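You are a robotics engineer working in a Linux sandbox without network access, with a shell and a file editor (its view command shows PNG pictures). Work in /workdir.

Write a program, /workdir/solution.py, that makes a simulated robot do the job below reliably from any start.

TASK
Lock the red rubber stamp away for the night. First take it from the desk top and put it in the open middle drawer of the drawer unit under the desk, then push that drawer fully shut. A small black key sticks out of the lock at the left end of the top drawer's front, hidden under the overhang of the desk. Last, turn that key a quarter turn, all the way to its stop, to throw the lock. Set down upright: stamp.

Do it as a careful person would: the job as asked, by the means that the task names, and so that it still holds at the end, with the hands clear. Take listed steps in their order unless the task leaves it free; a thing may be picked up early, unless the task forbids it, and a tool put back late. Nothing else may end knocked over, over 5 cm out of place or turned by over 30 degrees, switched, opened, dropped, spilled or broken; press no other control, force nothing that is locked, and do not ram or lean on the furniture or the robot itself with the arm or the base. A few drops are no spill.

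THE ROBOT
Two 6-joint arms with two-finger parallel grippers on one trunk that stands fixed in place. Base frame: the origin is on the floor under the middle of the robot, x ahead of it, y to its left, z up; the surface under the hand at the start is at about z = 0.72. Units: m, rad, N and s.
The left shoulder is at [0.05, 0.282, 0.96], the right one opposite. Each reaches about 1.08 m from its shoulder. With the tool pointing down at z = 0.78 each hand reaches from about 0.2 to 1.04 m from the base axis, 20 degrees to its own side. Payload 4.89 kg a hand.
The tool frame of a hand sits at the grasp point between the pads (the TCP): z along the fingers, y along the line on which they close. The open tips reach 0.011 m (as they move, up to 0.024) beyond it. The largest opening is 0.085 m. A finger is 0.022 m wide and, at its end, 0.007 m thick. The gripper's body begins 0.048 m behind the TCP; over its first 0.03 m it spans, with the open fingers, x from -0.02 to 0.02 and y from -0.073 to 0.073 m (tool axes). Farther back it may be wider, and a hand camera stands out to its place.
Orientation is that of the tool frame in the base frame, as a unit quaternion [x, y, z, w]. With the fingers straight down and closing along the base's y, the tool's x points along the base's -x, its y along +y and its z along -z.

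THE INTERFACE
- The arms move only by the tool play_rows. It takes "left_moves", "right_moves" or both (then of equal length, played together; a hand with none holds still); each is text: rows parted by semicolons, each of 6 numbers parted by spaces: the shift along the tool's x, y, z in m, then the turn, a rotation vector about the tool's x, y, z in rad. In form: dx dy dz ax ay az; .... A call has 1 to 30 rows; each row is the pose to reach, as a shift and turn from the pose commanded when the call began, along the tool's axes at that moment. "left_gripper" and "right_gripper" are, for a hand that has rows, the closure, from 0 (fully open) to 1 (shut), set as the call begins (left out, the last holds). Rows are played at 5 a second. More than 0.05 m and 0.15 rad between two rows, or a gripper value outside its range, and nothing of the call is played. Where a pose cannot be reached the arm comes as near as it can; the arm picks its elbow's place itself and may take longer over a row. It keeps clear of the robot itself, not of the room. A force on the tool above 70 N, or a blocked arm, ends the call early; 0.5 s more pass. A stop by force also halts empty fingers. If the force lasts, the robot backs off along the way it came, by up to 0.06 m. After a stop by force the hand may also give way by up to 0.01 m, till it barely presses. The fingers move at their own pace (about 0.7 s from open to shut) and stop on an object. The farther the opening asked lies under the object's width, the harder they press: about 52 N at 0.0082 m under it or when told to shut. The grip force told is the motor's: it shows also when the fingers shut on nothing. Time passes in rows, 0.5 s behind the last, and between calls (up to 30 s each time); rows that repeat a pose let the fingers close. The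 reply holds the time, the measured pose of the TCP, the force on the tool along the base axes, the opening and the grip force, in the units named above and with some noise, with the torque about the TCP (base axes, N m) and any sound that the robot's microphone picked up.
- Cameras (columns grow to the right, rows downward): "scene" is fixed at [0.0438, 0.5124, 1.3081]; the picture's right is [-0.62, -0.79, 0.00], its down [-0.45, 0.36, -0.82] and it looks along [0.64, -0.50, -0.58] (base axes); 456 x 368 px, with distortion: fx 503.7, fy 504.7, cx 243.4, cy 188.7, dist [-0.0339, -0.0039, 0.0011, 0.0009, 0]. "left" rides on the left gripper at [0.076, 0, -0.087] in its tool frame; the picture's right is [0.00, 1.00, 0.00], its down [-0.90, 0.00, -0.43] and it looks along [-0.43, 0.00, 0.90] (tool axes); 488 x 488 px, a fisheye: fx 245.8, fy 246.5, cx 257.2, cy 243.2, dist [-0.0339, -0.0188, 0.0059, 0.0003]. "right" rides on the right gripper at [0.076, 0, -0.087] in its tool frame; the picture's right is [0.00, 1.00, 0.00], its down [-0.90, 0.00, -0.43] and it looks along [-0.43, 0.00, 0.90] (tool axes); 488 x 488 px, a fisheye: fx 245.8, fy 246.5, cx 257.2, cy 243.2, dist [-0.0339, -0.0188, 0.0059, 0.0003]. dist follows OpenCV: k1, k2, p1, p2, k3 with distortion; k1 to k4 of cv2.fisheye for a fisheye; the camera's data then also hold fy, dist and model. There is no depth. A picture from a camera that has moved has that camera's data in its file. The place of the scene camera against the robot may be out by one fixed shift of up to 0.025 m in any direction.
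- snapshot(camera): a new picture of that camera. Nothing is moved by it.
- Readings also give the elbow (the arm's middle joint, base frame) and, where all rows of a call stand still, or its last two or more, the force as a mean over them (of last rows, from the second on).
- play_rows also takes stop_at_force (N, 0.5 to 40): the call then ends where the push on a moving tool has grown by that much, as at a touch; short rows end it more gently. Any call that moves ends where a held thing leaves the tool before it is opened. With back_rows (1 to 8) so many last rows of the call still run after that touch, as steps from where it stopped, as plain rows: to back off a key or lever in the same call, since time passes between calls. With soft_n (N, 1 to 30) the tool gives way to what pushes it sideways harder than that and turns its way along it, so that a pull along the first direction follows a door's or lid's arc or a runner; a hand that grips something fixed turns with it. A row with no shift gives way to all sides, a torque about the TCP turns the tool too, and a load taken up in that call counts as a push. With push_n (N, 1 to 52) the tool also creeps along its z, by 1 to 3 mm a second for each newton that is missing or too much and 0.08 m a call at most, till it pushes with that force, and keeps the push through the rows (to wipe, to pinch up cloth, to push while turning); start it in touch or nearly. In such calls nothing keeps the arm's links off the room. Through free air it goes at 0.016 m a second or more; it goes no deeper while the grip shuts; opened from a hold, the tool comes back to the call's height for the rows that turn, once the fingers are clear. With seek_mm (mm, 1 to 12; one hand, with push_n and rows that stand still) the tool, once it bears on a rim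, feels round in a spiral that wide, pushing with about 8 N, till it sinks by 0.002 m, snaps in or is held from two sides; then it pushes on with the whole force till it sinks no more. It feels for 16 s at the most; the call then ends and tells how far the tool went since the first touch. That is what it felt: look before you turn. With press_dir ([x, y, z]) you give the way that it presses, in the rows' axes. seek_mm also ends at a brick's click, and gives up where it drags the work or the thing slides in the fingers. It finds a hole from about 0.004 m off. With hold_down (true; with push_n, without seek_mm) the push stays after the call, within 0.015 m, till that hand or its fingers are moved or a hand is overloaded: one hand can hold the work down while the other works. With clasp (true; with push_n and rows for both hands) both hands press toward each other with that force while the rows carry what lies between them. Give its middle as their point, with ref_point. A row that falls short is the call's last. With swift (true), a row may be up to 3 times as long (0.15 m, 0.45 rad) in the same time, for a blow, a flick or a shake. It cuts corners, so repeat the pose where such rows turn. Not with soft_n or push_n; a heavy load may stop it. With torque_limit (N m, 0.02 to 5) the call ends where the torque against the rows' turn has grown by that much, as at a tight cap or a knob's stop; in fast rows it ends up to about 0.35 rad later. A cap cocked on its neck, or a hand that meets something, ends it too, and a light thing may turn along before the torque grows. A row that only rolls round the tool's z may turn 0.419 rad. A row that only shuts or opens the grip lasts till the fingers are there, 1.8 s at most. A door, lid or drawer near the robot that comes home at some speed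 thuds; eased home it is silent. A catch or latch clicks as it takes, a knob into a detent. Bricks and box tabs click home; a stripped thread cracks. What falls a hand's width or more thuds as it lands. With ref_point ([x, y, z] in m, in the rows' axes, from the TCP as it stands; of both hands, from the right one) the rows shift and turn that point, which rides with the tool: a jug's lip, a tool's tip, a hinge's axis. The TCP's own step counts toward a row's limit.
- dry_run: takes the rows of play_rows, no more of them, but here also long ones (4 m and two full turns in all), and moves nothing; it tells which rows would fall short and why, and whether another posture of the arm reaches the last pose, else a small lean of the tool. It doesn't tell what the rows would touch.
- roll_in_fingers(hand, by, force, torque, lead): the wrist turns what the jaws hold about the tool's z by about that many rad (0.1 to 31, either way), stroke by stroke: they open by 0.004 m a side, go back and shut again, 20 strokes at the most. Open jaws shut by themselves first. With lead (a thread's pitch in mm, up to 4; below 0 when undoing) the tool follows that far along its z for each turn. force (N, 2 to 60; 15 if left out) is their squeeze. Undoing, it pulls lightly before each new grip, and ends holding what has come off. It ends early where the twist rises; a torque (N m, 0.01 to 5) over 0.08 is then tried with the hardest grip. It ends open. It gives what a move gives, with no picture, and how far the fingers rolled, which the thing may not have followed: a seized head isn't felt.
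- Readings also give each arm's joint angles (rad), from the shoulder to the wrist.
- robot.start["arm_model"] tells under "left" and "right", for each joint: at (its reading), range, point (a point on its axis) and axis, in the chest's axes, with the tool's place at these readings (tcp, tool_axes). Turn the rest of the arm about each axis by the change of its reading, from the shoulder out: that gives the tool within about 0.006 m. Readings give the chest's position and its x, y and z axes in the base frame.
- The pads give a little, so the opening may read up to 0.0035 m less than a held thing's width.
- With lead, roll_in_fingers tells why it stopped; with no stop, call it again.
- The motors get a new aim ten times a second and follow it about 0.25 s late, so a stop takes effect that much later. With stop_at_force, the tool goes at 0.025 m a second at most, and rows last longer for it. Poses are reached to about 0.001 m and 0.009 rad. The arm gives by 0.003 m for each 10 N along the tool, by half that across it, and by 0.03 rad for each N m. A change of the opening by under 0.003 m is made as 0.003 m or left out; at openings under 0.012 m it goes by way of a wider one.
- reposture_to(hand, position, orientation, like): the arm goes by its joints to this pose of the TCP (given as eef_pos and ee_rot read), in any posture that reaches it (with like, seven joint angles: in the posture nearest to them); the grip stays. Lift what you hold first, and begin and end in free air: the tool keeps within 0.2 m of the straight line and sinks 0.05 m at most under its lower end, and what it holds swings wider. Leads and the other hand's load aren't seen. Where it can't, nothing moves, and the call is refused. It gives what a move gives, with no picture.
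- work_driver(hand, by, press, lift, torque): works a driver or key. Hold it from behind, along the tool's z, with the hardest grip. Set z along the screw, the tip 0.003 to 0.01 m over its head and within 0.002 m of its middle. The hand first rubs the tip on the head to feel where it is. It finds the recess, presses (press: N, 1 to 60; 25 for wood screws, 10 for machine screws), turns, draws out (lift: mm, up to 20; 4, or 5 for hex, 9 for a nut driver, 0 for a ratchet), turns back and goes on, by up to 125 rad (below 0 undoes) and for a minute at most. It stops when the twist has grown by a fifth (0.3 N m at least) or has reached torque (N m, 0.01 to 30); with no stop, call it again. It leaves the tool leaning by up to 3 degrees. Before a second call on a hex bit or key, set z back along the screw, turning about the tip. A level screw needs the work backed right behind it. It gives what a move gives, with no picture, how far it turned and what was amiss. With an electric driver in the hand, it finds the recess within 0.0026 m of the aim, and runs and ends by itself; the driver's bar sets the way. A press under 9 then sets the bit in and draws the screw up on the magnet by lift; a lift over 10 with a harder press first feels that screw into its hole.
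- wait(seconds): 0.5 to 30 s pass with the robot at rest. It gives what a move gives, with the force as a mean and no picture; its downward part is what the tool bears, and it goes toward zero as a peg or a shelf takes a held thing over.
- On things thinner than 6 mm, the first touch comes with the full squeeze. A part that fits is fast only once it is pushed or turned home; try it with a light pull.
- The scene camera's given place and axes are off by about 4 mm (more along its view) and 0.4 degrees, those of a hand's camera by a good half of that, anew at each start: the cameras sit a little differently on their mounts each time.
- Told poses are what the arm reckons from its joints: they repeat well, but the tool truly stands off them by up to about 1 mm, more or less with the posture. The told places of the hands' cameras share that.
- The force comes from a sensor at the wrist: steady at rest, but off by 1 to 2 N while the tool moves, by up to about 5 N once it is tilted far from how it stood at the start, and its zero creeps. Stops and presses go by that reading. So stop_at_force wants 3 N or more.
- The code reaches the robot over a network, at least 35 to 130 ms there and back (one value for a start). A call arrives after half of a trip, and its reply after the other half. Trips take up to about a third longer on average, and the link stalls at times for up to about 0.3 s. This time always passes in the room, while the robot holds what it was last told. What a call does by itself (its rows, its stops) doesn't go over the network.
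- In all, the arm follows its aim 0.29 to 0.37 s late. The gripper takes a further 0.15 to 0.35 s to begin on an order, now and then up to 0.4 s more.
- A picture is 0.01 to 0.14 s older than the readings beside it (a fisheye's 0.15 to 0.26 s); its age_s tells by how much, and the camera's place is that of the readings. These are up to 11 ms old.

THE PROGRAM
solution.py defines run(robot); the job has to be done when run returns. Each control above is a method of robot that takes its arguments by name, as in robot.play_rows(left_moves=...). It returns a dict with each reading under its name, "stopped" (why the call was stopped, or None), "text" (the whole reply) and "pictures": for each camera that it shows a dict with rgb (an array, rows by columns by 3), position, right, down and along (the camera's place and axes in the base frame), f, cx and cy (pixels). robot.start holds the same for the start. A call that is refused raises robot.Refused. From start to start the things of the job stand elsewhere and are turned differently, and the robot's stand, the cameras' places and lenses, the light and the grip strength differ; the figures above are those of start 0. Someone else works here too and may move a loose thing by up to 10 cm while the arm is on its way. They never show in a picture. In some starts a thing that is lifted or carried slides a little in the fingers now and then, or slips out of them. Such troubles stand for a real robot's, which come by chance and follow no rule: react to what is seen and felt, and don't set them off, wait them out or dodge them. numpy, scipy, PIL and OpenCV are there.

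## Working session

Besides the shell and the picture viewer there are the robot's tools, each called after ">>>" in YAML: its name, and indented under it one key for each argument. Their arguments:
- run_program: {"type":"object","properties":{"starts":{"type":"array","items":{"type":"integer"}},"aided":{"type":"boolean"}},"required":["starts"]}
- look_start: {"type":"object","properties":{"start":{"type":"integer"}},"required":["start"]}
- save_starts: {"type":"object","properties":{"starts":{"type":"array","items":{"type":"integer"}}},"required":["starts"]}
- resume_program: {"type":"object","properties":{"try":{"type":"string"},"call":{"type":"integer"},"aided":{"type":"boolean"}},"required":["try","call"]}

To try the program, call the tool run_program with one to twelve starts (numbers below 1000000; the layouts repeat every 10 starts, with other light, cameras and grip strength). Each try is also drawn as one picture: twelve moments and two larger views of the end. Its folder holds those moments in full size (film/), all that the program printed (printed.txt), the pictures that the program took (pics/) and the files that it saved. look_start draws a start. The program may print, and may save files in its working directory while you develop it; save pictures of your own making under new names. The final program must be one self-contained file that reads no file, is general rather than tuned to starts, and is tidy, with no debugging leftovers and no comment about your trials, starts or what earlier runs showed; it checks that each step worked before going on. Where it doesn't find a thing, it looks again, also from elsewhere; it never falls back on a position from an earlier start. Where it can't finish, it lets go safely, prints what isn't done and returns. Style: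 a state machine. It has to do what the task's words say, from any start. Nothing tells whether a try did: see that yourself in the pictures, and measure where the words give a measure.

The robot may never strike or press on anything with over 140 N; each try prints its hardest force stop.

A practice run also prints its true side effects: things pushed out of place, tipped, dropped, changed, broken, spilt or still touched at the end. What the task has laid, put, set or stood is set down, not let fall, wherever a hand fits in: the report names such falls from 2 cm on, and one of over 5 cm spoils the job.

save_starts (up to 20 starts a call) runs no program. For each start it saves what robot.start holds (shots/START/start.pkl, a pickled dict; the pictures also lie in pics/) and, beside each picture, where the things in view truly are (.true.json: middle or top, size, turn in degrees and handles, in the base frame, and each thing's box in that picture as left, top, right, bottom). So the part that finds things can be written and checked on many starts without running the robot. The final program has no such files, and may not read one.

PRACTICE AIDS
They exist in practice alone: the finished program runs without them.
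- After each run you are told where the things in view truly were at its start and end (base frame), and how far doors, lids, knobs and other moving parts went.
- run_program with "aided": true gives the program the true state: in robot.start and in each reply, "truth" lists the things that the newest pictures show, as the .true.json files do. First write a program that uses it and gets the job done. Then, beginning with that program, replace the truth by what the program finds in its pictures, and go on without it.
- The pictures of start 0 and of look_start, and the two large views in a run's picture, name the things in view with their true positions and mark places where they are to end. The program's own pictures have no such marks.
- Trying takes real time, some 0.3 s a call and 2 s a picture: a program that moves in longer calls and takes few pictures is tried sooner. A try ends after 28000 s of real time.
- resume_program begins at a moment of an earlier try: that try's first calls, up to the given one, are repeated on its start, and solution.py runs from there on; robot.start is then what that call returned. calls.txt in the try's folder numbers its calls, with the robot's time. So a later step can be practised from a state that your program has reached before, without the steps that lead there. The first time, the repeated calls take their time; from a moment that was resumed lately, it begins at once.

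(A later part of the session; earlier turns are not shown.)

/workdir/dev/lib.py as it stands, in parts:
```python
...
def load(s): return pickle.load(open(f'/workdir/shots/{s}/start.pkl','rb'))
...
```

View /workdir/z.png

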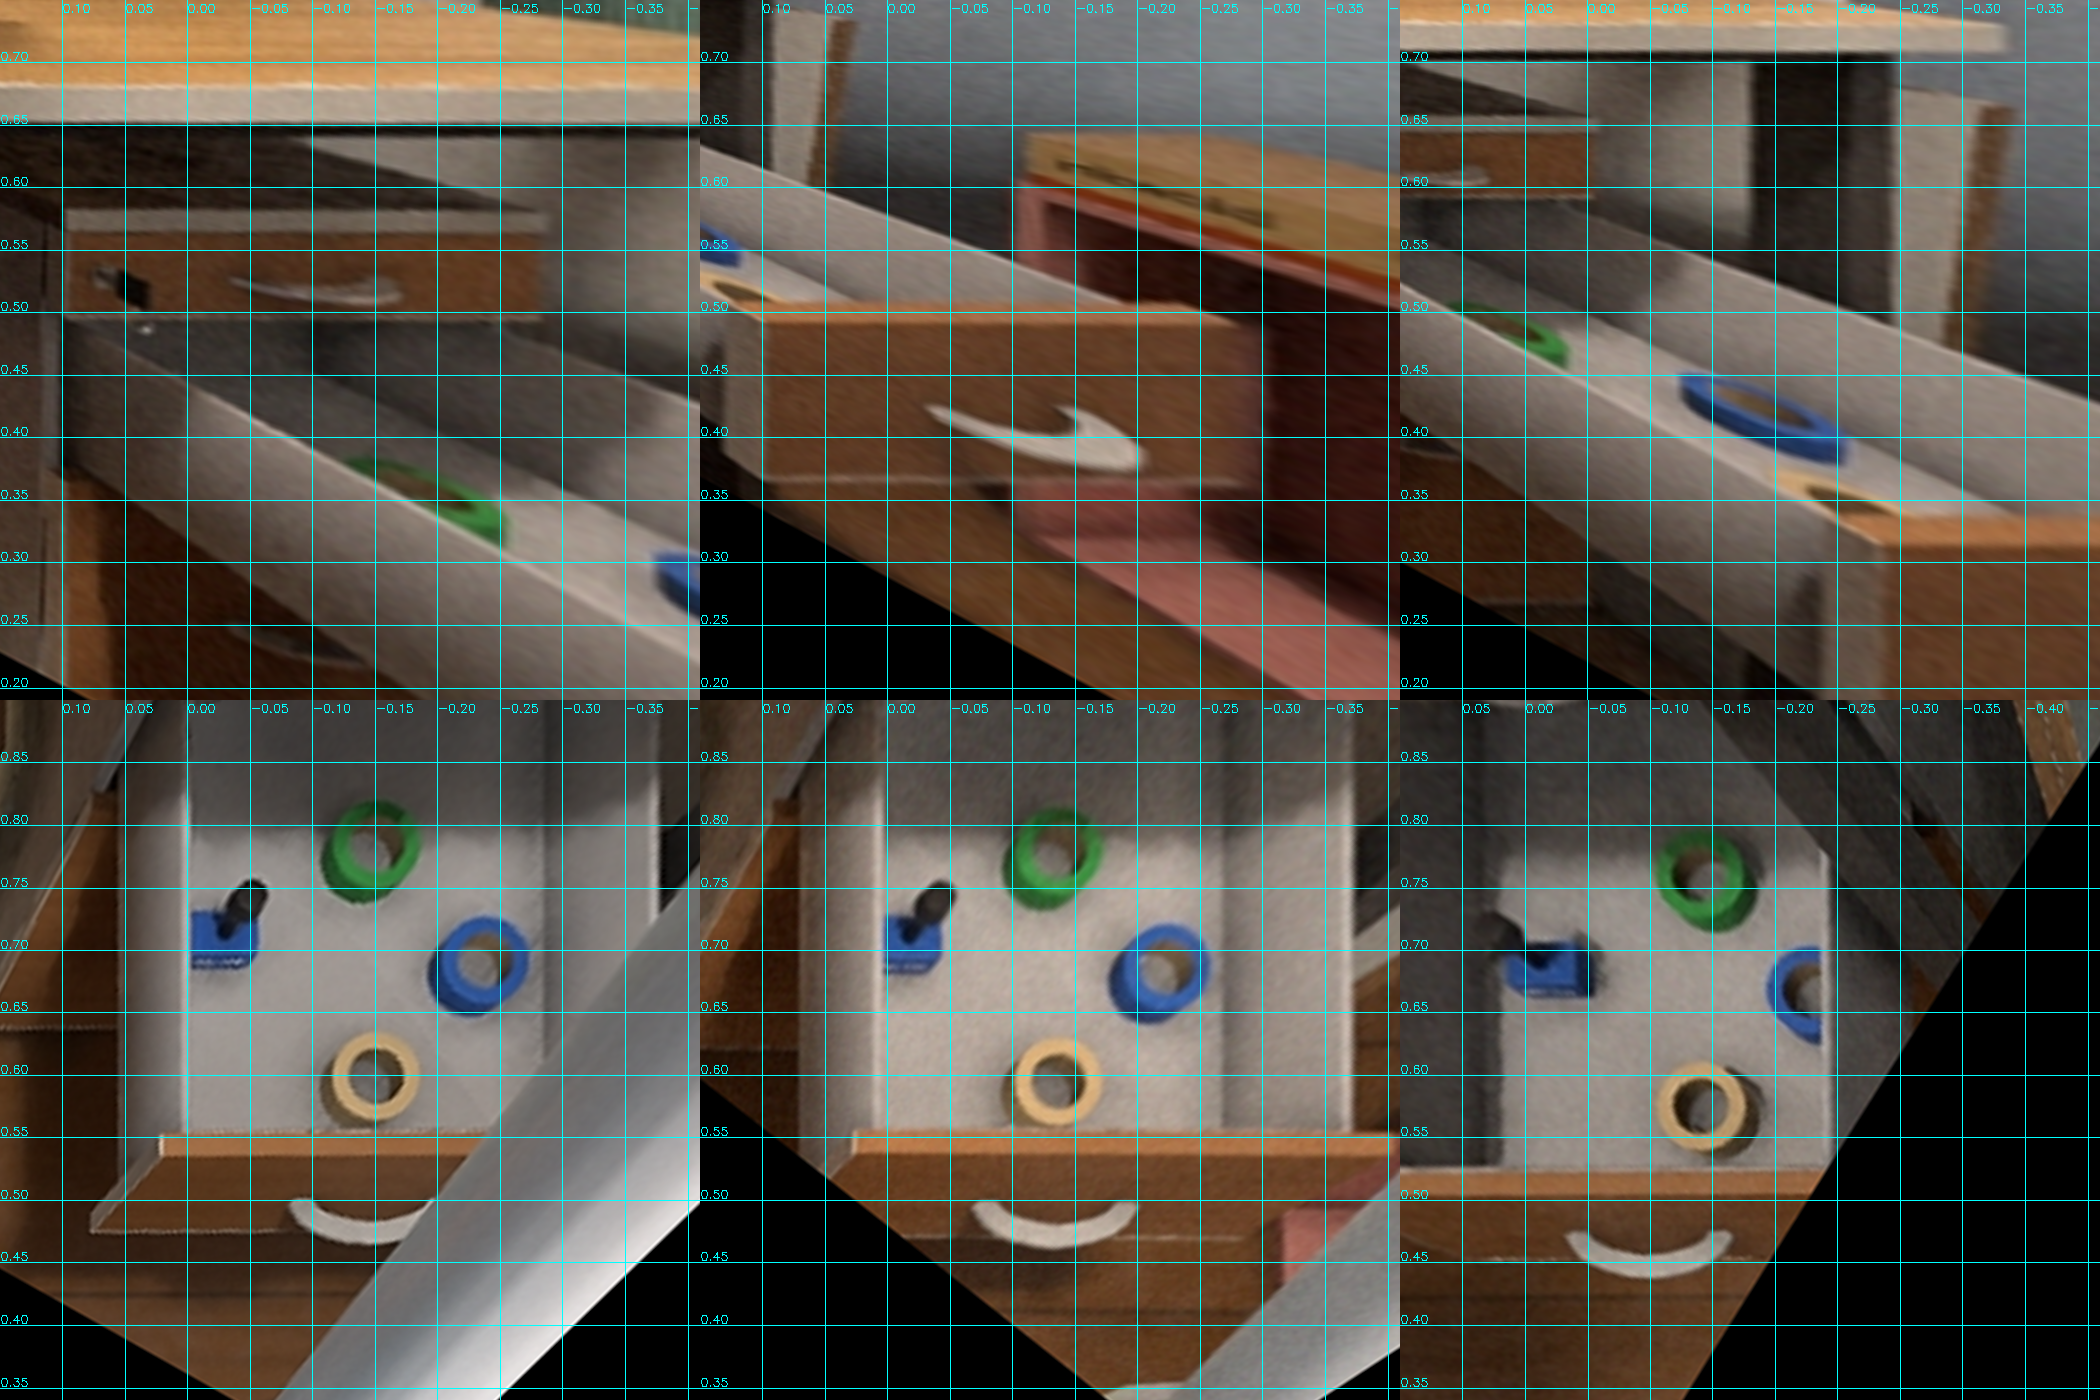

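```bash
cd /workdir/dev; cat > kin.py <<'E'
import numpy as np
from scipy.spatial.transform import Rotation as Rot
from lib import load
class Arm:
    def __init__(s,m):
        I=[0,1,3,4,5,6]; s.at=np.array(m['at'])[I]; s.ax=np.array(m['axis'])[I]; s.ax/=np.linalg.norm(s.ax,axis=1)[:,None]
        s.pt=np.array(m['point'])[I]+[0,0,.96]; s.rng=np.array(m['range'])[I]; s.tcp=np.array(m['tcp'])+[0,0,.96]
        s.R0=Rot.from_matrix(np.array(m['tool_axes']).T).as_matrix()
    def fk(s,q):
        R=np.eye(3); t=np.zeros(3); P=[];A=[]
        for i in range(6):
            P.append(R@s.pt[i]+t); A.append(R@s.ax[i])
            r=Rot.from_rotvec(s.ax[i]*(q[i]-s.at[i])).as_matrix()
            t=t+R@(s.pt[i]-r@s.pt[i]); R=R@r
        return R@s.tcp+t,R@s.R0,np.array(P),np.array(A)
    def ik(s,p,R,q):
        q=np.array(q,float)
        for _ in range(60):
            x,Rc,P,A=s.fk(q); e=np.r_[p-x,Rot.from_matrix(R@Rc.T).as_rotvec()]
            if np.linalg.norm(e)<1e-5: break
            J=np.vstack([np.cross(A,x-P).T,A.T]); d=np.linalg.solve(J.T@J+1e-5*np.eye(6),J.T@e)
            q=np.clip(q+d*min(1,0.3/abs(d).max()),s.rng[:,0],s.rng[:,1])
        return q,np.linalg.norm(e)
    def caps(s,q):
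        x,R,P,A=s.fk(q); n=(P[3]-P[4]); n/=np.linalg.norm(n)   # from wrist 2 toward the arm's plane
        xt,yt,zt=R.T; w=(P[5]-x)@zt; W=x-0.242*zt; a=(W-P[4])/np.linalg.norm(W-P[4])
        C={'upper':(P[1],P[2]-n*0.131,0.055),'elbow':(P[2]-n*0.14,P[2]-n*0.02,0.06),'fore':(P[2],P[3],0.04),
           'w1':(P[3]+n*0.02,P[3]-n*0.12,0.042),'w2':(P[4]-a*0.015,P[4]+a*0.11,0.042),'w3':(W-zt*0.02,W+zt*0.1,0.042),
           'body':(x-zt*0.14,x-zt*0.09,0.04),'knuck':(x-zt*0.06-yt*0.053,x-zt*0.06+yt*0.053,0.02),
           'cam':(x+xt*0.04-zt*0.125,x+xt*0.08-zt*0.098,0.02)}
        return C
def tool(pitch,yaw=0,roll=0):
    "pitch: 0 down, 90 ahead; degrees"
    D=np.diag([-1.,1,-1])
    return (Rot.from_euler('z',yaw,degrees=True)*Rot.from_euler('y',-pitch,degrees=True)).as_matrix()@D@Rot.from_euler('z',roll,degrees=True).as_matrix()
def boxes(fx,cy,op):
    "fx: face of unit, cy: middle"
    B={'desk':([fx-.175,cy-.235,.69],[fx+.6,cy+1.6,.72]),'rail':([fx-.14,cy-.22,.655],[fx-.1,cy+1.6,.69]),'unit':([fx,cy-.195,0],[fx+.5,cy+.195,.575]),
       'leg':([fx-.15,cy-.23,0],[fx-.1,cy-.18,.69]),'col':([-.08,-.08,0],[.08,.08,.7]),'chest':([-.1,-.5,.65],[.16,.5,.8])}
    if op>0:
        B['front']=([fx-op,cy-.19,.355],[fx-op+.03,cy+.19,.485]); B['wl']=([fx-op,cy+.16,.355],[fx,cy+.17,.475]); B['wr']=([fx-op,cy-.17,.355],[fx,cy-.16,.475])
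    return B
def clear(C,B,n=3):
    out=[]
    for k,(a,b,r) in C.items():
        X=a+np.linspace(0,1,25)[:,None]*(b-a)
        for j,(lo,hi) in B.items():
            if j=='chest' and k=='upper': continue
            d=np.linalg.norm(np.maximum(np.maximum(np.array(lo)-X,X-np.array(hi)),0),axis=1).min()-r
            out.append((round(float(d),3),k,j))
    return sorted(out)[:n]
st=load(0); L=Arm(st['arm_model']['left']); Rr=Arm(st['arm_model']['right'])
def follow(arm,q,p,R,n=15):
    x,R0,_,_=arm.fk(q); rv=Rot.from_matrix(R@R0.T).as_rotvec(); qs=[]
    for t in np.linspace(0,1,n+1)[1:]:
        q,e=arm.ik(x+(np.array(p)-x)*t,Rot.from_rotvec(rv*t).as_matrix()@R0,q); qs.append((q,e))
    return qs
E
cat > a.py <<'E'
from kin import *
np.set_printoptions(precision=2,suppress=True)
for fx,cy in [(.808,-.1),(.708,-.2),(.708,-.1),(.808,-.2)]:
    print('=====',fx,cy); q=L.at
    f=fx-.34
    for name,p,R,op in [('over',[f+.09,cy+.09,.85],tool(0),.34),('in',[f+.10,cy+.09,.42],tool(0),.34),('in90',[f+.09,cy+.09,.40],tool(0,-80),.34),('up',[f+.09,cy+.09,.6],tool(0),.34),
      ('pre',[f-.06,cy+.12,.56],tool(30),.34),('push0',[f-.03,cy+.12,.43],tool(30),.34),('push1',[f+.1,cy+.12,.43],tool(45),.24),('push2',[fx-.02,cy+.12,.43],tool(60),0),
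      ('look',[fx-.12,cy+.163,.517],tool(90),0),('key',[fx-.032,cy+.163,.517],tool(90),0),('turn',[fx-.032,cy+.163,.517],tool(90,0,90),0)]:
        qs=follow(L,q,p,R); q,e=qs[-1]
        print(name,q,round(max(e for _,e in qs),4),clear(L.caps(q),boxes(fx,cy,op)))
E
python3 a.py
```

```text
===== 0.808 -0.1
over [0.51 0.56 1.63 2.19 1.57 0.51] 0.0 [(0.184, 'knuck', 'desk'), (0.192, 'body', 'desk'), (0.226, 'knuck', 'rail')]
in [0.5  1.4  1.39 2.8  1.57 0.5 ] 0.0 [(-0.002, 'knuck', 'wl'), (0.013, 'cam', 'front'), (0.021, 'w2', 'desk')]
in90 [ 0.51  1.44  1.38  2.82  1.57 -0.89] 0.0 [(-0.012, 'knuck', 'front'), (0.003, 'cam', 'wl'), (0.02, 'body', 'front')]
up [0.51 1.01 1.64 2.65 1.57 0.51] 0.0 [(0.035, 'body', 'desk'), (0.036, 'w3', 'desk'), (0.061, 'knuck', 'desk')]
pre [0.76 1.18 2.07 3.66 1.92 0.69] 0.0 [(0.008, 'w2', 'chest'), (0.023, 'w1', 'chest'), (0.075, 'w3', 'chest')]
push0 [0.71 1.51 1.79 3.71 1.9  0.64] 0.0 [(0.038, 'body', 'front'), (0.04, 'knuck', 'front'), (0.04, 'knuck', 'wl')]
push1 [0.61 1.64 1.49 3.82 1.99 0.46] 0.0 [(0.022, 'knuck', 'front'), (0.022, 'knuck', 'wl'), (0.024, 'body', 'front')]
push2 [0.45 1.93 0.71 3.64 1.96 0.24] 0.0 [(0.052, 'knuck', 'unit'), (0.058, 'body', 'unit'), (0.086, 'w2', 'rail')]
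look [0.49 1.95 0.86 4.41 2.06 0.  ] 0.0328 [(0.096, 'body', 'rail'), (0.104, 'knuck', 'rail'), (0.119, 'body', 'desk')]
key [0.42 1.95 0.54 4.18 1.99 0.  ] 0.1533 [(0.013, 'body', 'rail'), (0.015, 'w3', 'rail'), (0.042, 'knuck', 'unit')]
turn [ 0.42  1.95  0.54  4.18  1.99 -1.57] 0.153 [(0.012, 'knuck', 'desk'), (0.014, 'body', 'rail'), (0.016, 'w3', 'rail')]
===== 0.708 -0.2
over [0.72 0.57 1.62 2.19 1.57 0.72] 0.0 [(0.184, 'knuck', 'desk'), (0.192, 'body', 'desk'), (0.226, 'knuck', 'rail')]
in [0.71 1.41 1.38 2.79 1.57 0.71] 0.0 [(-0.002, 'knuck', 'wl'), (0.011, 'w1', 'desk'), (0.013, 'cam', 'front')]
in90 [ 0.72  1.45  1.36  2.81  1.57 -0.67] 0.0 [(-0.012, 'knuck', 'front'), (0.003, 'cam', 'wl'), (0.02, 'body', 'front')]
up [0.72 1.01 1.63 2.64 1.57 0.72] 0.0 [(0.035, 'body', 'desk'), (0.036, 'w3', 'desk'), (0.061, 'knuck', 'desk')]
pre [1.06 1.15 1.96 3.38 2.02 1.  ] 0.0 [(-0.042, 'w1', 'chest'), (-0.042, 'w2', 'chest'), (-0.025, 'w3', 'chest')]
push0 [1.01 1.47 1.7  3.47 2.01 0.94] 0.0 [(-0.004, 'w2', 'chest'), (-0.0, 'w1', 'chest'), (0.005, 'w3', 'chest')]
push1 [0.88 1.62 1.45 3.64 2.15 0.71] 0.0 [(0.022, 'knuck', 'front'), (0.022, 'knuck', 'wl'), (0.024, 'body', 'front')]
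push2 [0.67 1.91 0.77 3.61 2.14 0.38] 0.0 [(0.052, 'knuck', 'unit'), (0.058, 'body', 'unit'), (0.063, 'fore', 'desk')]
look [0.76 1.95 0.8  4.36 2.33 0.  ] 0.0497 [(0.024, 'elbow', 'chest'), (0.087, 'body', 'rail'), (0.095, 'knuck', 'rail')]
key [0.66 1.95 0.55 4.19 2.23 0.  ] 0.145 [(0.019, 'body', 'rail'), (0.021, 'w3', 'rail'), (0.044, 'knuck', 'unit')]
turn [ 0.66  1.95  0.56  4.19  2.23 -1.57] 0.1447 [(0.014, 'knuck', 'rail'), (0.018, 'knuck', 'desk'), (0.019, 'body', 'rail')]
===== 0.708 -0.1
over [0.59 0.42 1.86 2.28 1.57 0.59] 0.0 [(0.184, 'knuck', 'desk'), (0.192, 'body', 'desk'), (0.226, 'knuck', 'rail')]
in [0.58 1.36 1.62 2.98 1.57 0.58] 0.0 [(-0.002, 'knuck', 'wl'), (0.013, 'cam', 'front'), (0.021, 'w2', 'desk')]
in90 [ 0.59  1.4   1.61  3.01  1.57 -0.8 ] 0.0 [(-0.012, 'knuck', 'front'), (0.003, 'cam', 'wl'), (0.02, 'body', 'front')]
up [0.59 0.93 1.87 2.81 1.57 0.59] 0.0 [(0.035, 'body', 'desk'), (0.036, 'w3', 'desk'), (0.061, 'knuck', 'desk')]
pre [0.94 1.19 2.19 3.71 1.99 0.87] 0.0 [(-0.042, 'w1', 'chest'), (-0.042, 'w2', 'chest'), (-0.025, 'w3', 'chest')]
push0 [0.88 1.52 1.91 3.78 1.97 0.81] 0.0 [(-0.004, 'w2', 'chest'), (0.003, 'w1', 'chest'), (0.005, 'w3', 'chest')]
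push1 [0.74 1.64 1.65 3.93 2.07 0.58] 0.0 [(0.022, 'knuck', 'front'), (0.022, 'knuck', 'wl'), (0.024, 'body', 'front')]
push2 [0.53 1.84 1.05 3.87 2.02 0.28] 0.0 [(0.046, 'fore', 'desk'), (0.052, 'knuck', 'unit'), (0.058, 'body', 'unit')]
look [0.6  1.94 1.1  4.61 2.17 0.  ] 0.0 [(0.085, 'elbow', 'chest'), (0.099, 'fore', 'desk'), (0.115, 'body', 'rail')]
key [0.5  1.95 0.89 4.43 2.07 0.  ] 0.0226 [(0.058, 'fore', 'desk'), (0.065, 'knuck', 'unit'), (0.075, 'body', 'unit')]
turn [ 0.5   1.95  0.89  4.43  2.07 -1.57] 0.0223 [(0.055, 'knuck', 'rail'), (0.058, 'fore', 'desk'), (0.065, 'knuck', 'unit')]
===== 0.808 -0.2
over [0.63 0.7  1.39 2.09 1.57 0.63] 0.0 [(0.184, 'knuck', 'desk'), (0.192, 'body', 'desk'), (0.226, 'knuck', 'rail')]
in [0.62 1.48 1.13 2.61 1.57 0.62] 0.0 [(-0.002, 'knuck', 'wl'), (0.013, 'cam', 'front'), (0.021, 'w2', 'desk')]
in90 [ 0.63  1.51  1.12  2.63  1.57 -0.77] 0.0 [(-0.012, 'knuck', 'front'), (0.003, 'cam', 'wl'), (0.02, 'body', 'front')]
up [0.63 1.1  1.4  2.49 1.57 0.63] 0.0 [(0.035, 'body', 'desk'), (0.036, 'w3', 'desk'), (0.061, 'knuck', 'desk')]
pre [0.9  1.17 1.85 3.37 1.97 0.83] 0.0 [(0.018, 'w2', 'chest'), (0.032, 'w1', 'chest'), (0.075, 'w3', 'chest')]
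push0 [0.86 1.49 1.58 3.43 1.96 0.78] 0.0 [(0.038, 'body', 'front'), (0.04, 'knuck', 'front'), (0.04, 'knuck', 'wl')]
push1 [0.75 1.65 1.27 3.56 2.08 0.59] 0.0 [(0.022, 'knuck', 'front'), (0.022, 'knuck', 'wl'), (0.024, 'body', 'front')]
push2 [0.58 1.95 0.3  3.34 2.07 0.32] 0.1759 [(-0.005, 'w3', 'rail'), (0.003, 'w2', 'desk'), (0.013, 'knuck', 'unit')]
look [0.64 1.95 0.51 4.16 2.21 0.  ] 0.1634 [(0.019, 'body', 'rail'), (0.02, 'knuck', 'rail'), (0.042, 'body', 'desk')]
key [0.56 1.95 0.39 4.06 2.13 0.  ] 0.3901 [(-0.03, 'body', 'rail'), (-0.016, 'w3', 'rail'), (0.0, 'knuck', 'rail')]
turn [ 0.56  1.95  0.4   4.06  2.13 -1.57] 0.3802 [(-0.025, 'body', 'rail'), (-0.02, 'knuck', 'desk'), (-0.01, 'w3', 'rail')]
```

```bash
cd /workdir/dev; cat > a.py <<'E'
from kin import *
np.set_printoptions(precision=2,suppress=True)
for fx,cy in [(.808,-.1),(.708,-.2),(.708,-.1),(.808,-.2),(.858,-.15)]:
    print('=====',fx,cy); q=np.array([.3,1.2,1.6,1.2,-1.8,0])
    f=fx-.34
    for name,p,R,op in [('far',[fx-.25,cy+.3,.6],tool(90,0,180),.0),('pre',[f-.03,cy+.12,.44],tool(80,-35,180),.34),('push1',[f+.13,cy+.12,.43],tool(80,-15,180),.19),('push2',[fx-.024,cy+.12,.43],tool(75,0,180),0),('push2',[fx-.024,cy+.12,.43],tool(90,0,180),0),('handle',[fx-.054,cy,.41],tool(75,-10,180),0),
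      ('look',[fx-.12,cy+.163,.517],tool(90,0,180),0),('key',[fx-.032,cy+.163,.517],tool(90,0,180),0),('turn',[fx-.032,cy+.163,.517],tool(90,0,270),0)]:
        qs=follow(L,q,p,R); q,e=qs[-1]
        print(name,q,round(e,4),clear(L.caps(q),boxes(fx,cy,op)))
E
python3 a.py
```

```text
===== 0.808 -0.1
far [ 0.3   1.29  2.11  1.82 -1.87  0.  ] 0.0 [(0.103, 'w3', 'chest'), (0.114, 'w2', 'chest'), (0.116, 'w1', 'chest')]
pre [ 0.53  1.58  1.86  1.7  -1.49 -0.01] 0.0 [(0.029, 'knuck', 'front'), (0.035, 'knuck', 'wl'), (0.063, 'body', 'front')]
push1 [ 0.54  1.57  1.5   1.31 -1.84  0.05] 0.0 [(0.043, 'knuck', 'front'), (0.045, 'knuck', 'wl'), (0.066, 'body', 'front')]
push2 [ 0.47  1.69  0.84  0.67 -2.02  0.13] 0.0 [(0.014, 'fore', 'desk'), (0.025, 'fore', 'rail'), (0.029, 'w1', 'rail')]
push2 [ 0.48  1.79  0.83  1.05 -2.05  0.  ] 0.0 [(0.062, 'fore', 'desk'), (0.064, 'knuck', 'unit'), (0.074, 'body', 'unit')]
handle [ 0.6   1.83  0.55  0.52 -1.98  0.12] 0.0 [(0.046, 'fore', 'desk'), (0.052, 'fore', 'rail'), (0.052, 'w1', 'rail')]
look [ 0.49  1.48  1.44  1.35 -2.06  0.  ] 0.0 [(0.077, 'cam', 'rail'), (0.082, 'cam', 'desk'), (0.097, 'w1', 'desk')]
key [ 0.42  1.53  1.21  1.17 -1.99  0.  ] 0.0 [(0.031, 'fore', 'desk'), (0.038, 'cam', 'rail'), (0.041, 'w1', 'desk')]
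turn [ 0.42  1.53  1.21  1.17 -1.99 -1.57] 0.0 [(0.031, 'fore', 'desk'), (0.041, 'w1', 'desk'), (0.042, 'w1', 'rail')]
===== 0.708 -0.2
far [ 0.73  1.27  2.06  1.77 -2.3   0.  ] 0.0 [(0.014, 'w2', 'chest'), (0.019, 'w1', 'chest'), (0.02, 'w3', 'chest')]
pre [ 0.98  1.55  1.74  1.53 -1.93  0.07] 0.0 [(0.005, 'w3', 'col'), (0.013, 'w2', 'chest'), (0.02, 'w2', 'col')]
push1 [ 0.85  1.58  1.4   1.2  -2.15  0.12] 0.0 [(0.043, 'knuck', 'front'), (0.045, 'knuck', 'wl'), (0.066, 'body', 'front')]
push2 [ 0.7   1.7   0.8   0.6  -2.24  0.21] 0.0 [(-0.01, 'fore', 'desk'), (0.004, 'fore', 'rail'), (0.026, 'w1', 'rail')]
push2 [ 0.7   1.79  0.81  1.03 -2.27  0.  ] 0.0 [(0.034, 'fore', 'desk'), (0.052, 'fore', 'rail'), (0.064, 'knuck', 'unit')]
handle [ 0.81  1.91  0.35  0.37 -2.18  0.19] 0.0 [(0.011, 'elbow', 'chest'), (0.035, 'fore', 'desk'), (0.039, 'fore', 'rail')]
look [ 0.76  1.49  1.4   1.32 -2.33  0.  ] 0.0 [(0.071, 'fore', 'desk'), (0.071, 'w1', 'desk'), (0.077, 'cam', 'rail')]
key [ 0.66  1.53  1.22  1.18 -2.23  0.  ] 0.0 [(0.003, 'fore', 'desk'), (0.016, 'w1', 'rail'), (0.026, 'fore', 'rail')]
turn [ 0.66  1.53  1.22  1.18 -2.23 -1.57] 0.0 [(0.003, 'fore', 'desk'), (0.017, 'w1', 'rail'), (0.026, 'fore', 'rail')]
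===== 0.708 -0.1
far [ 0.43  1.36  2.26  2.05 -2.01  0.  ] 0.0 [(0.014, 'w2', 'chest'), (0.017, 'w1', 'chest'), (0.02, 'w3', 'chest')]
pre [ 0.76  1.63  1.95  1.83 -1.72  0.03] 0.0 [(0.013, 'w2', 'chest'), (0.027, 'w1', 'chest'), (0.029, 'knuck', 'front')]
push1 [ 0.68  1.57  1.66  1.46 -1.98  0.08] 0.0 [(0.043, 'knuck', 'front'), (0.045, 'knuck', 'wl'), (0.066, 'body', 'front')]
push2 [ 0.56  1.59  1.16  0.88 -2.11  0.16] 0.0 [(-0.016, 'fore', 'desk'), (0.006, 'fore', 'rail'), (0.027, 'w1', 'rail')]
push2 [ 0.56  1.7   1.14  1.27 -2.13  0.  ] 0.0 [(0.023, 'fore', 'desk'), (0.048, 'fore', 'rail'), (0.064, 'knuck', 'unit')]
handle [ 0.7   1.69  0.93  0.75 -2.07  0.15] 0.0 [(0.014, 'fore', 'desk'), (0.032, 'fore', 'rail'), (0.049, 'w1', 'rail')]
look [ 0.6   1.46  1.65  1.53 -2.17  0.  ] 0.0 [(0.077, 'cam', 'rail'), (0.078, 'fore', 'desk'), (0.082, 'cam', 'desk')]
key [ 0.5   1.47  1.47  1.37 -2.07  0.  ] 0.0 [(0.01, 'fore', 'desk'), (0.032, 'w1', 'rail'), (0.036, 'w1', 'desk')]
turn [ 0.5   1.47  1.47  1.37 -2.07 -1.57] 0.0 [(0.01, 'fore', 'desk'), (0.032, 'w1', 'rail'), (0.036, 'w1', 'desk')]
===== 0.808 -0.2
far [ 0.56  1.26  1.93  1.61 -2.13  0.  ] 0.0 [(0.103, 'w3', 'chest'), (0.114, 'w2', 'chest'), (0.118, 'w1', 'chest')]
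pre [ 0.77  1.54  1.66  1.45 -1.73  0.03] 0.0 [(0.029, 'knuck', 'front'), (0.035, 'knuck', 'wl'), (0.063, 'body', 'front')]
push1 [ 0.71  1.6   1.24  1.09 -2.01  0.08] 0.0 [(0.043, 'knuck', 'front'), (0.045, 'knuck', 'wl'), (0.066, 'body', 'front')]
push2 [ 0.6   1.91  0.28  0.31 -2.15  0.18] 0.0 [(0.024, 'fore', 'rail'), (0.026, 'w1', 'rail'), (0.028, 'fore', 'desk')]
push2 [ 0.61  1.95  0.34  0.74 -2.18  0.  ] 0.0258 [(0.056, 'knuck', 'unit'), (0.066, 'body', 'unit'), (0.07, 'fore', 'desk')]
handle [ 0.71  1.95  0.03 -0.42 -2.09  0.15] 0.5467 [(-0.008, 'w1', 'rail'), (0.006, 'fore', 'rail'), (0.007, 'fore', 'desk')]
look [ 0.64  1.53  1.19  1.15 -2.21  0.  ] 0.0 [(0.077, 'cam', 'rail'), (0.081, 'w1', 'desk'), (0.082, 'cam', 'desk')]
key [ 0.56  1.61  0.93  0.97 -2.13  0.  ] 0.0 [(0.024, 'fore', 'desk'), (0.025, 'w1', 'rail'), (0.034, 'w1', 'desk')]
turn [ 0.56  1.61  0.93  0.97 -2.13 -1.57] 0.0 [(0.024, 'fore', 'desk'), (0.025, 'w1', 'rail'), (0.034, 'w1', 'desk')]
===== 0.858 -0.15
far [ 0.39  1.26  1.93  1.62 -1.96  0.  ] 0.0 [(0.142, 'knuck', 'desk'), (0.148, 'body', 'desk'), (0.151, 'w3', 'chest')]
pre [ 0.58  1.55  1.7   1.5  -1.54 -0.  ] 0.0 [(0.029, 'knuck', 'front'), (0.035, 'knuck', 'wl'), (0.063, 'body', 'front')]
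push1 [ 0.57  1.6   1.27  1.12 -1.87  0.06] 0.0 [(0.043, 'knuck', 'front'), (0.045, 'knuck', 'wl'), (0.066, 'body', 'front')]
push2 [ 0.5   1.92  0.27  0.32 -2.06  0.14] 0.0 [(0.028, 'w1', 'rail'), (0.031, 'fore', 'rail'), (0.037, 'fore', 'desk')]
push2 [ 0.51  1.95  0.31  0.72 -2.08  0.  ] 0.0418 [(0.051, 'knuck', 'unit'), (0.061, 'body', 'unit'), (0.072, 'w1', 'rail')]
handle [ 0.62  1.95  0.03 -0.33 -2.    0.12] 0.4697 [(-0.002, 'w1', 'rail'), (0.007, 'w1', 'desk'), (0.009, 'fore', 'desk')]
look [ 0.52  1.53  1.2   1.16 -2.1   0.  ] 0.0 [(0.077, 'cam', 'rail'), (0.082, 'cam', 'desk'), (0.093, 'w1', 'desk')]
key [ 0.46  1.62  0.91  0.96 -2.03  0.  ] 0.0 [(0.036, 'fore', 'desk'), (0.037, 'w1', 'rail'), (0.038, 'cam', 'rail')]
turn [ 0.46  1.62  0.91  0.96 -2.03 -1.57] 0.0 [(0.036, 'fore', 'desk'), (0.037, 'w1', 'rail'), (0.039, 'w1', 'desk')]
```

>>> look_start:
  start: 8

```text
time_s: 0.0
left_eef_pos: [0.5914, 0.1208, 0.9896]
left_ee_rot: [0.0, 1.0, 0.0, 0.0]
left_ft_force: [0.0, 0.0, 0.0]
left_torque: [0.0, 0.0, 0.0]
left_gripper_width: 0.0852
left_finger_force: 0.1
left_joint angles: [0.291, 0.302, 0.0, 1.618, 1.92, 1.571, 0.291]
left_elbow: [0.179, 0.3771, 1.366]
right_eef_pos: [0.5187, -0.3486, 0.9286]
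right_ee_rot: [0.0, 1.0, 0.0, 0.0]
right_ft_force: [0.0, 0.0, 0.0]
right_torque: [0.0, 0.0, 0.0]
right_gripper_width: 0.0852
right_finger_force: 0.1
right_joint angles: [-0.138, 0.038, 0.0, 2.11, 2.149, 1.571, -0.138]
right_elbow: [0.077, -0.4149, 1.3848]
chest position: [-0.0002, -0.0001, 0.9599]
chest axes: [[1.0, 0.0, 0.0], [0.0, 1.0, 0.0], [0.0, 0.0, 1.0]]
pictures: runs/002_start8/pics/000_scene.png, runs/002_start8/pics/000_right.png, runs/002_start8/pics/000_left.png
```

```bash
cd /workdir/dev; cat > base.py <<'E'
import numpy as np, time
from scipy.spatial.transform import Rotation as Rot
np.set_printoptions(precision=4,suppress=True,linewidth=160)
def tool(pitch,yaw=0,roll=0):
    D=np.diag([-1.,1,-1])
    return (Rot.from_euler('z',yaw,degrees=True)*Rot.from_euler('y',-pitch,degrees=True)).as_matrix()@D@Rot.from_euler('z',roll,degrees=True).as_matrix()
class H:
    def __init__(s,robot,side,S): s.r=robot; s.side=side; s.S=S
    def g(s,k): return np.array(s.S['last'][f'{s.side}_{k}'],float)
    @property
    def p(s): return s.g('eef_pos')
    @property
    def R(s): return Rot.from_quat(s.g('ee_rot')).as_matrix()
    def note(s,tag,rep):
        s.S['last']=rep
        print(tag,s.side,'t',rep['time_s'],s.p,'F',s.g('ft_force'),'T',s.g('torque'),'w',s.g('gripper_width'),s.g('finger_force'),'q',s.g('joint angles'),'STOP' if rep['stopped'] else '',rep['stopped'] or '',list(rep.get('pictures',{})))
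        return rep
    def go(s,p=None,R=None,step=0.03,turn=0.12,grip=None,hold=0,tag='go',**kw):
        p=s.p if p is None else np.array(p,float); R=s.R if R is None else R
        while True:
            d=s.R.T@(p-s.p); rv=Rot.from_matrix(s.R.T@R).as_rotvec()
            n=max(1,int(np.ceil(max(np.linalg.norm(d)/step,np.linalg.norm(rv)/turn))))
            ts=(list(np.arange(1,n+1)/n)+[1]*hold)[:30]
            rows='; '.join(' '.join(f'{v:.5f}' for v in np.r_[d*t,rv*t]) for t in ts)
            a={f'{s.side}_moves':rows,**kw}
            if grip is not None: a[f'{s.side}_gripper']=grip
            rep=s.note(tag,s.r.play_rows(**a))
            if n<=30 or rep['stopped']: return rep
    def snap(s,cam=None):
        rep=s.r.snapshot(camera=cam or s.side); s.S['last']=rep; return rep
def things(rep): return {t['name']:t for t in rep['truth']} if isinstance(rep['truth'],list) else rep['truth']
E
cat > ex1.py <<'E'
def run(robot):
    S={'last':robot.start}; L=H(robot,'left',S); R=H(robot,'right',S)
    print([m for m in dir(robot) if not m.startswith('_')]); print(str(robot.start['truth'])[:300])
    T=things(robot.start)
    key=T['pedestal key']['pivot']; fx=key[0]; cy=key[1]-0.163; f=fx-.34; st=T['paid stamp']
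    rep=R.go([0.45,-0.45,1.0]); print(rep['text']); print(rep.keys())
    L.go([f+.07,cy+.09,.85]); rep=L.snap(); print(rep['text']); print(rep.keys())
    L.go([f+.08,cy+.08,.62]); L.snap()
    L.go([f+.08,cy+.08,.85])
    c=np.array(st['centre'])
    L.go([c[0],c[1],.88]); L.snap()
    L.go([c[0],c[1],.82]); L.snap()
    L.go([c[0],c[1],.777],step=0.01); L.snap()
    rep=L.go(grip=1.0,hold=3); print(rep['text']); L.snap()
    L.go([c[0],c[1],.80],step=0.01); L.snap(); L.snap('scene')
    L.go([f+.09,cy+.08,.80]); L.snap()
    L.go([f+.09,cy+.08,.50]); L.snap(); L.snap('scene')
    rep=L.go([f+.09,cy+.08,.41],step=0.005,stop_at_force=4); print(rep['text']); L.snap(); L.snap('scene')
    L.go(grip=0.4,hold=4); L.snap()
    L.go(L.p+[0,0,.15]); L.snap()
    L.go([f+.0,cy+.12,.62]); L.snap(); L.snap('scene')
    L.go([.42,.4,.8],tool(20)); 
    q=Rot.from_matrix(tool(90,-20,180)).as_quat()
    try:
        rep=L.note('repost',robot.reposture_to(hand='left',position=[.48,.35,.85],orientation=list(q),like=[0,0.6,0,2.3,1.3,-1.4,0])); print(rep['text'])
    except robot.Refused as e: print('REF',e); return
    L.snap(); L.snap('scene')
    L.go([f+.0,cy+.4,.55],tool(90,-30,180)); L.snap(); L.snap('scene')
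    L.go([f+.08,cy+.35,.55],tool(100,-20,180)); L.snap(); L.snap('scene')
E
cat base.py ex1.py > ../solution.py
cat > a.py <<'E'
from kin import *
np.set_printoptions(precision=2,suppress=True)
q=follow(L,L.at,[.42,.4,.8],tool(20))[-1][0]; print(q)
q2,e=L.ik(np.array([.48,.35,.85]),tool(90,-20,180),[0,.6,2.3,1.3,-1.4,0]); print(q2,e)
for t in np.linspace(0,1,11):
    qq=q+(q2-q)*t; print(L.fk(qq)[0],clear(L.caps(qq),boxes(.708,-.1,.34)))
E
python3 a.py
```

```text
[-0.43  0.16  2.77  3.25  1.43 -0.41]
[-0.83  0.47  2.81  1.71 -0.39 -0.  ] 4.5576107587419e-06
[0.42 0.4  0.8 ] [(0.145, 'cam', 'chest'), (0.156, 'w1', 'chest'), (0.16, 'fore', 'chest')]
[0.4  0.36 0.78] [(0.129, 'cam', 'chest'), (0.151, 'w1', 'chest'), (0.154, 'fore', 'chest')]
[0.39 0.32 0.77] [(0.12, 'cam', 'chest'), (0.146, 'w1', 'chest'), (0.149, 'fore', 'chest')]
[0.38 0.28 0.78] [(0.118, 'cam', 'chest'), (0.141, 'w1', 'chest'), (0.144, 'fore', 'chest')]
[0.38 0.25 0.79] [(0.127, 'cam', 'chest'), (0.136, 'w1', 'chest'), (0.139, 'fore', 'chest')]
[0.39 0.23 0.82] [(0.131, 'w1', 'chest'), (0.133, 'fore', 'chest'), (0.146, 'cam', 'chest')]
[0.41 0.23 0.84] [(0.126, 'w1', 'chest'), (0.128, 'fore', 'chest'), (0.131, 'w3', 'chest')]
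[0.43 0.25 0.86] [(0.107, 'w3', 'chest'), (0.115, 'w2', 'chest'), (0.122, 'w1', 'chest')]
[0.45 0.27 0.87] [(0.084, 'w3', 'chest'), (0.095, 'w2', 'chest'), (0.117, 'w1', 'chest')]
[0.47 0.31 0.87] [(0.064, 'w3', 'chest'), (0.076, 'w2', 'chest'), (0.113, 'w1', 'chest')]
[0.48 0.35 0.85] [(0.047, 'w3', 'chest'), (0.059, 'w2', 'chest'), (0.109, 'w1', 'chest')]
```

```bash
cd /workdir/dev; cat > a.py <<'E'
from kin import *
np.set_printoptions(precision=2,suppress=True)
for fx,cy in [(.808,-.1),(.708,-.2),(.708,-.1),(.808,-.2)]:
  print('==',fx,cy); f=fx-.34
  q=follow(L,L.at,[f+.09,cy+.08,.85],tool(0))[-1][0]
  for name,p,R,op in [('dn',[f+.08,cy+.08,.55],tool(0),.34),('bk',[f-.04,cy+.11,.55],tool(0),.34),('pre',[f-.04,cy+.11,.45],tool(10),.34),('p1',[f+.08,cy+.11,.45],tool(30),.25),('p2',[f+.2,cy+.11,.45],tool(50),.12),('p3',[fx-.025,cy+.11,.45],tool(55),0),('back',[fx-.2,cy+.25,.48],tool(55),0)]:
        qs=follow(L,q,p,R); q,e=qs[-1]
        print(name,q,round(e,4),clear(L.caps(q),boxes(fx,cy,op)))
  q2,e=L.ik(np.array([fx-.2,cy+.25,.517]),tool(90,-15,180),[0.3,1.2,2.,1.3,-1.8,0]); print(q2,e)
  for t in np.linspace(0,1,11):
    qq=q+(q2-q)*t; print(L.fk(qq)[0],clear(L.caps(qq),boxes(fx,cy,0)))
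E
python3 a.py
```

```text
== 0.808 -0.1
dn [0.53 1.11 1.6  2.71 1.57 0.53] 0.0 [(0.043, 'w3', 'desk'), (0.045, 'body', 'desk'), (0.063, 'w2', 'desk')]
bk [0.59 1.03 1.93 2.96 1.57 0.59] 0.0 [(0.111, 'knuck', 'front'), (0.12, 'body', 'front'), (0.121, 'knuck', 'wl')]
pre [0.64 1.32 1.83 3.29 1.67 0.63] 0.0 [(0.036, 'knuck', 'front'), (0.037, 'body', 'front'), (0.041, 'knuck', 'wl')]
p1 [0.59 1.46 1.63 3.53 1.85 0.53] 0.0 [(0.023, 'knuck', 'front'), (0.028, 'knuck', 'wl'), (0.03, 'body', 'front')]
p2 [0.54 1.67 1.26 3.73 1.98 0.37] 0.0 [(0.046, 'knuck', 'front'), (0.047, 'knuck', 'wl'), (0.052, 'body', 'front')]
p3 [0.46 1.81 0.86 3.58 1.94 0.28] 0.0 [(0.054, 'knuck', 'unit'), (0.055, 'w2', 'rail'), (0.059, 'body', 'unit')]
back [0.35 1.65 1.65 4.23 1.85 0.21] 0.0 [(0.142, 'body', 'rail'), (0.146, 'body', 'desk'), (0.149, 'w3', 'desk')]
[ 0.22  1.47  1.85  1.75 -1.53  0.  ] 1.1509321962558855e-08
[0.61 0.15 0.48] [(0.142, 'body', 'rail'), (0.146, 'body', 'desk'), (0.149, 'w3', 'desk')]
[0.57 0.09 0.42] [(0.165, 'fore', 'desk'), (0.168, 'w2', 'desk'), (0.169, 'w3', 'desk')]
[0.5  0.03 0.39] [(0.158, 'w2', 'desk'), (0.165, 'fore', 'desk'), (0.165, 'w3', 'desk')]
[ 0.44 -0.01  0.4 ] [(0.158, 'w2', 'desk'), (0.158, 'w3', 'desk'), (0.165, 'fore', 'desk')]
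[ 0.39 -0.04  0.45] [(0.163, 'w2', 'chest'), (0.163, 'w3', 'desk'), (0.165, 'fore', 'desk')]
[ 0.38 -0.06  0.51] [(0.162, 'w2', 'chest'), (0.165, 'fore', 'desk'), (0.178, 'w1', 'chest')]
[ 0.41 -0.06  0.57] [(0.162, 'w2', 'chest'), (0.165, 'fore', 'desk'), (0.178, 'w1', 'chest')]
[ 0.47 -0.04  0.6 ] [(0.135, 'knuck', 'desk'), (0.154, 'knuck', 'rail'), (0.163, 'w2', 'chest')]
[ 0.53 -0.    0.6 ] [(0.109, 'knuck', 'desk'), (0.116, 'knuck', 'rail'), (0.147, 'body', 'desk')]
[0.59 0.06 0.57] [(0.117, 'knuck', 'rail'), (0.126, 'knuck', 'desk'), (0.136, 'cam', 'desk')]
[0.61 0.15 0.52] [(0.132, 'cam', 'desk'), (0.145, 'cam', 'rail'), (0.153, 'knuck', 'rail')]
== 0.708 -0.2
dn [0.74 1.12 1.58 2.7  1.57 0.74] 0.0 [(0.043, 'w3', 'desk'), (0.045, 'body', 'desk'), (0.051, 'w1', 'desk')]
bk [0.85 1.05 1.86 2.9  1.57 0.85] 0.0 [(0.05, 'w2', 'chest'), (0.065, 'w1', 'chest'), (0.068, 'cam', 'chest')]
pre [0.91 1.31 1.75 3.17 1.71 0.9 ] 0.0 [(0.014, 'w2', 'chest'), (0.029, 'w1', 'chest'), (0.036, 'knuck', 'front')]
p1 [0.85 1.44 1.58 3.39 1.96 0.78] 0.0 [(0.023, 'knuck', 'front'), (0.028, 'knuck', 'wl'), (0.03, 'body', 'front')]
p2 [0.78 1.66 1.26 3.62 2.14 0.57] 0.0 [(0.046, 'knuck', 'front'), (0.047, 'knuck', 'wl'), (0.052, 'body', 'front')]
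p3 [0.67 1.79 0.91 3.54 2.11 0.43] 0.0 [(0.041, 'fore', 'desk'), (0.054, 'knuck', 'unit'), (0.056, 'w2', 'rail')]
back [0.67 1.64 1.67 4.15 2.11 0.43] 0.0 [(0.093, 'w3', 'chest'), (0.099, 'w2', 'chest'), (0.105, 'w1', 'chest')]
[ 0.6   1.47  1.86  1.76 -1.91  0.  ] 3.4587667311769245e-08
[0.51 0.05 0.48] [(0.093, 'w3', 'chest'), (0.099, 'w2', 'chest'), (0.105, 'w1', 'chest')]
[ 0.45 -0.02  0.41] [(0.098, 'w2', 'chest'), (0.101, 'w1', 'chest'), (0.114, 'w3', 'chest')]
[ 0.36 -0.06  0.38] [(0.09, 'w2', 'chest'), (0.098, 'w1', 'chest'), (0.13, 'fore', 'desk')]
[ 0.27 -0.1   0.39] [(0.084, 'w2', 'chest'), (0.095, 'w1', 'chest'), (0.126, 'cam', 'col')]
[ 0.21 -0.12  0.45] [(0.078, 'w2', 'chest'), (0.092, 'w1', 'chest'), (0.097, 'cam', 'col')]
[ 0.19 -0.14  0.52] [(0.064, 'cam', 'chest'), (0.073, 'w2', 'chest'), (0.089, 'w1', 'chest')]
[ 0.23 -0.16  0.59] [(0.056, 'cam', 'chest'), (0.07, 'w2', 'chest'), (0.087, 'w1', 'chest')]
[ 0.31 -0.15  0.62] [(0.069, 'w2', 'chest'), (0.085, 'w1', 'chest'), (0.103, 'cam', 'chest')]
[ 0.4  -0.12  0.61] [(0.069, 'w2', 'chest'), (0.083, 'w1', 'chest'), (0.122, 'knuck', 'desk')]
[ 0.48 -0.05  0.57] [(0.071, 'w2', 'chest'), (0.082, 'w1', 'chest'), (0.124, 'knuck', 'rail')]
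[0.51 0.05 0.52] [(0.074, 'w2', 'chest'), (0.081, 'w1', 'chest'), (0.121, 'w3', 'chest')]
== 0.708 -0.1
dn [0.62 1.05 1.83 2.88 1.57 0.62] 0.0 [(0.043, 'w3', 'desk'), (0.045, 'body', 'desk'), (0.063, 'w2', 'desk')]
bk [0.71 1.02 2.1  3.12 1.57 0.71] 0.0 [(0.039, 'w2', 'chest'), (0.055, 'w1', 'chest'), (0.068, 'cam', 'chest')]
pre [0.78 1.33 1.98 3.43 1.69 0.77] 0.0 [(0.003, 'w2', 'chest'), (0.018, 'w1', 'chest'), (0.036, 'knuck', 'front')]
p1 [0.72 1.45 1.8  3.66 1.91 0.65] 0.0 [(0.023, 'knuck', 'front'), (0.028, 'knuck', 'wl'), (0.03, 'body', 'front')]
p2 [0.64 1.64 1.48 3.88 2.05 0.45] 0.0 [(0.046, 'knuck', 'front'), (0.047, 'knuck', 'wl'), (0.052, 'body', 'front')]
p3 [0.54 1.73 1.17 3.79 2.   0.33] 0.0 [(0.033, 'fore', 'desk'), (0.054, 'knuck', 'unit'), (0.055, 'w2', 'rail')]
back [0.45 1.7  1.81 4.42 1.94 0.27] 0.0 [(0.093, 'w3', 'chest'), (0.099, 'w2', 'chest'), (0.105, 'w1', 'chest')]
[ 0.3   1.53  2.02  1.99 -1.61  0.  ] 4.08886018086274e-06
[0.51 0.15 0.48] [(0.093, 'w3', 'chest'), (0.099, 'w2', 'chest'), (0.105, 'w1', 'chest')]
[0.46 0.09 0.42] [(0.099, 'w2', 'chest'), (0.101, 'w1', 'chest'), (0.112, 'fore', 'desk')]
[0.39 0.03 0.39] [(0.091, 'w2', 'chest'), (0.098, 'w1', 'chest'), (0.112, 'fore', 'desk')]
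[ 0.32 -0.01  0.4 ] [(0.084, 'w2', 'chest'), (0.094, 'w1', 'chest'), (0.113, 'fore', 'desk')]
[ 0.27 -0.04  0.44] [(0.078, 'w2', 'chest'), (0.091, 'w1', 'chest'), (0.114, 'fore', 'desk')]
[ 0.25 -0.06  0.51] [(0.073, 'w2', 'chest'), (0.088, 'w1', 'chest'), (0.093, 'cam', 'chest')]
[ 0.29 -0.06  0.57] [(0.069, 'w2', 'chest'), (0.083, 'cam', 'chest'), (0.086, 'w1', 'chest')]
[ 0.35 -0.05  0.61] [(0.068, 'w2', 'chest'), (0.084, 'w1', 'chest'), (0.117, 'fore', 'desk')]
[ 0.43 -0.01  0.6 ] [(0.069, 'w2', 'chest'), (0.082, 'w1', 'chest'), (0.113, 'knuck', 'desk')]
[0.48 0.06 0.57] [(0.071, 'w2', 'chest'), (0.08, 'w1', 'chest'), (0.118, 'fore', 'chest')]
[0.51 0.15 0.52] [(0.074, 'w2', 'chest'), (0.079, 'w1', 'chest'), (0.116, 'fore', 'chest')]
== 0.808 -0.2
dn [0.65 1.19 1.35 2.55 1.57 0.65] 0.0 [(0.043, 'w3', 'desk'), (0.045, 'body', 'desk'), (0.062, 'w1', 'desk')]
bk [0.73 1.08 1.7  2.78 1.57 0.73] 0.0 [(0.111, 'knuck', 'front'), (0.12, 'body', 'front'), (0.121, 'knuck', 'wl')]
pre [0.78 1.33 1.61 3.07 1.69 0.77] 0.0 [(0.036, 'knuck', 'front'), (0.037, 'body', 'front'), (0.041, 'knuck', 'wl')]
p1 [0.73 1.48 1.41 3.29 1.91 0.66] 0.0 [(0.023, 'knuck', 'front'), (0.028, 'knuck', 'wl'), (0.03, 'body', 'front')]
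p2 [0.68 1.72 1.02 3.48 2.07 0.48] 0.0 [(0.046, 'knuck', 'front'), (0.047, 'knuck', 'wl'), (0.052, 'body', 'front')]
p3 [0.59 1.94 0.48 3.29 2.04 0.36] 0.0 [(0.054, 'knuck', 'unit'), (0.056, 'w2', 'rail'), (0.059, 'body', 'unit')]
back [0.55 1.63 1.5  4.02 2.01 0.34] 0.0 [(0.142, 'body', 'rail'), (0.146, 'body', 'desk'), (0.149, 'w3', 'desk')]
[ 0.46  1.46  1.7   1.58 -1.77  0.  ] 1.3092686918676723e-06
[0.61 0.05 0.48] [(0.142, 'body', 'rail'), (0.146, 'body', 'desk'), (0.149, 'w3', 'desk')]
[ 0.56 -0.02  0.41] [(0.171, 'fore', 'desk'), (0.171, 'w2', 'desk'), (0.174, 'w3', 'desk')]
[ 0.48 -0.07  0.38] [(0.164, 'w2', 'desk'), (0.169, 'fore', 'desk'), (0.169, 'w3', 'desk')]
[ 0.39 -0.11  0.4 ] [(0.162, 'w3', 'desk'), (0.165, 'w2', 'desk'), (0.167, 'fore', 'desk')]
[ 0.34 -0.13  0.45] [(0.165, 'w2', 'chest'), (0.166, 'fore', 'desk'), (0.167, 'w3', 'desk')]
[ 0.32 -0.15  0.52] [(0.153, 'cam', 'chest'), (0.163, 'w2', 'chest'), (0.165, 'fore', 'desk')]
[ 0.36 -0.16  0.58] [(0.163, 'w2', 'chest'), (0.164, 'fore', 'desk'), (0.165, 'cam', 'chest')]
[ 0.43 -0.15  0.62] [(0.152, 'knuck', 'desk'), (0.163, 'fore', 'desk'), (0.164, 'w2', 'chest')]
[ 0.52 -0.11  0.61] [(0.116, 'knuck', 'desk'), (0.126, 'knuck', 'rail'), (0.154, 'body', 'desk')]
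[ 0.58 -0.04  0.57] [(0.121, 'knuck', 'rail'), (0.129, 'knuck', 'desk'), (0.137, 'cam', 'desk')]
[0.61 0.05 0.52] [(0.132, 'cam', 'desk'), (0.145, 'cam', 'rail'), (0.153, 'knuck', 'rail')]
```

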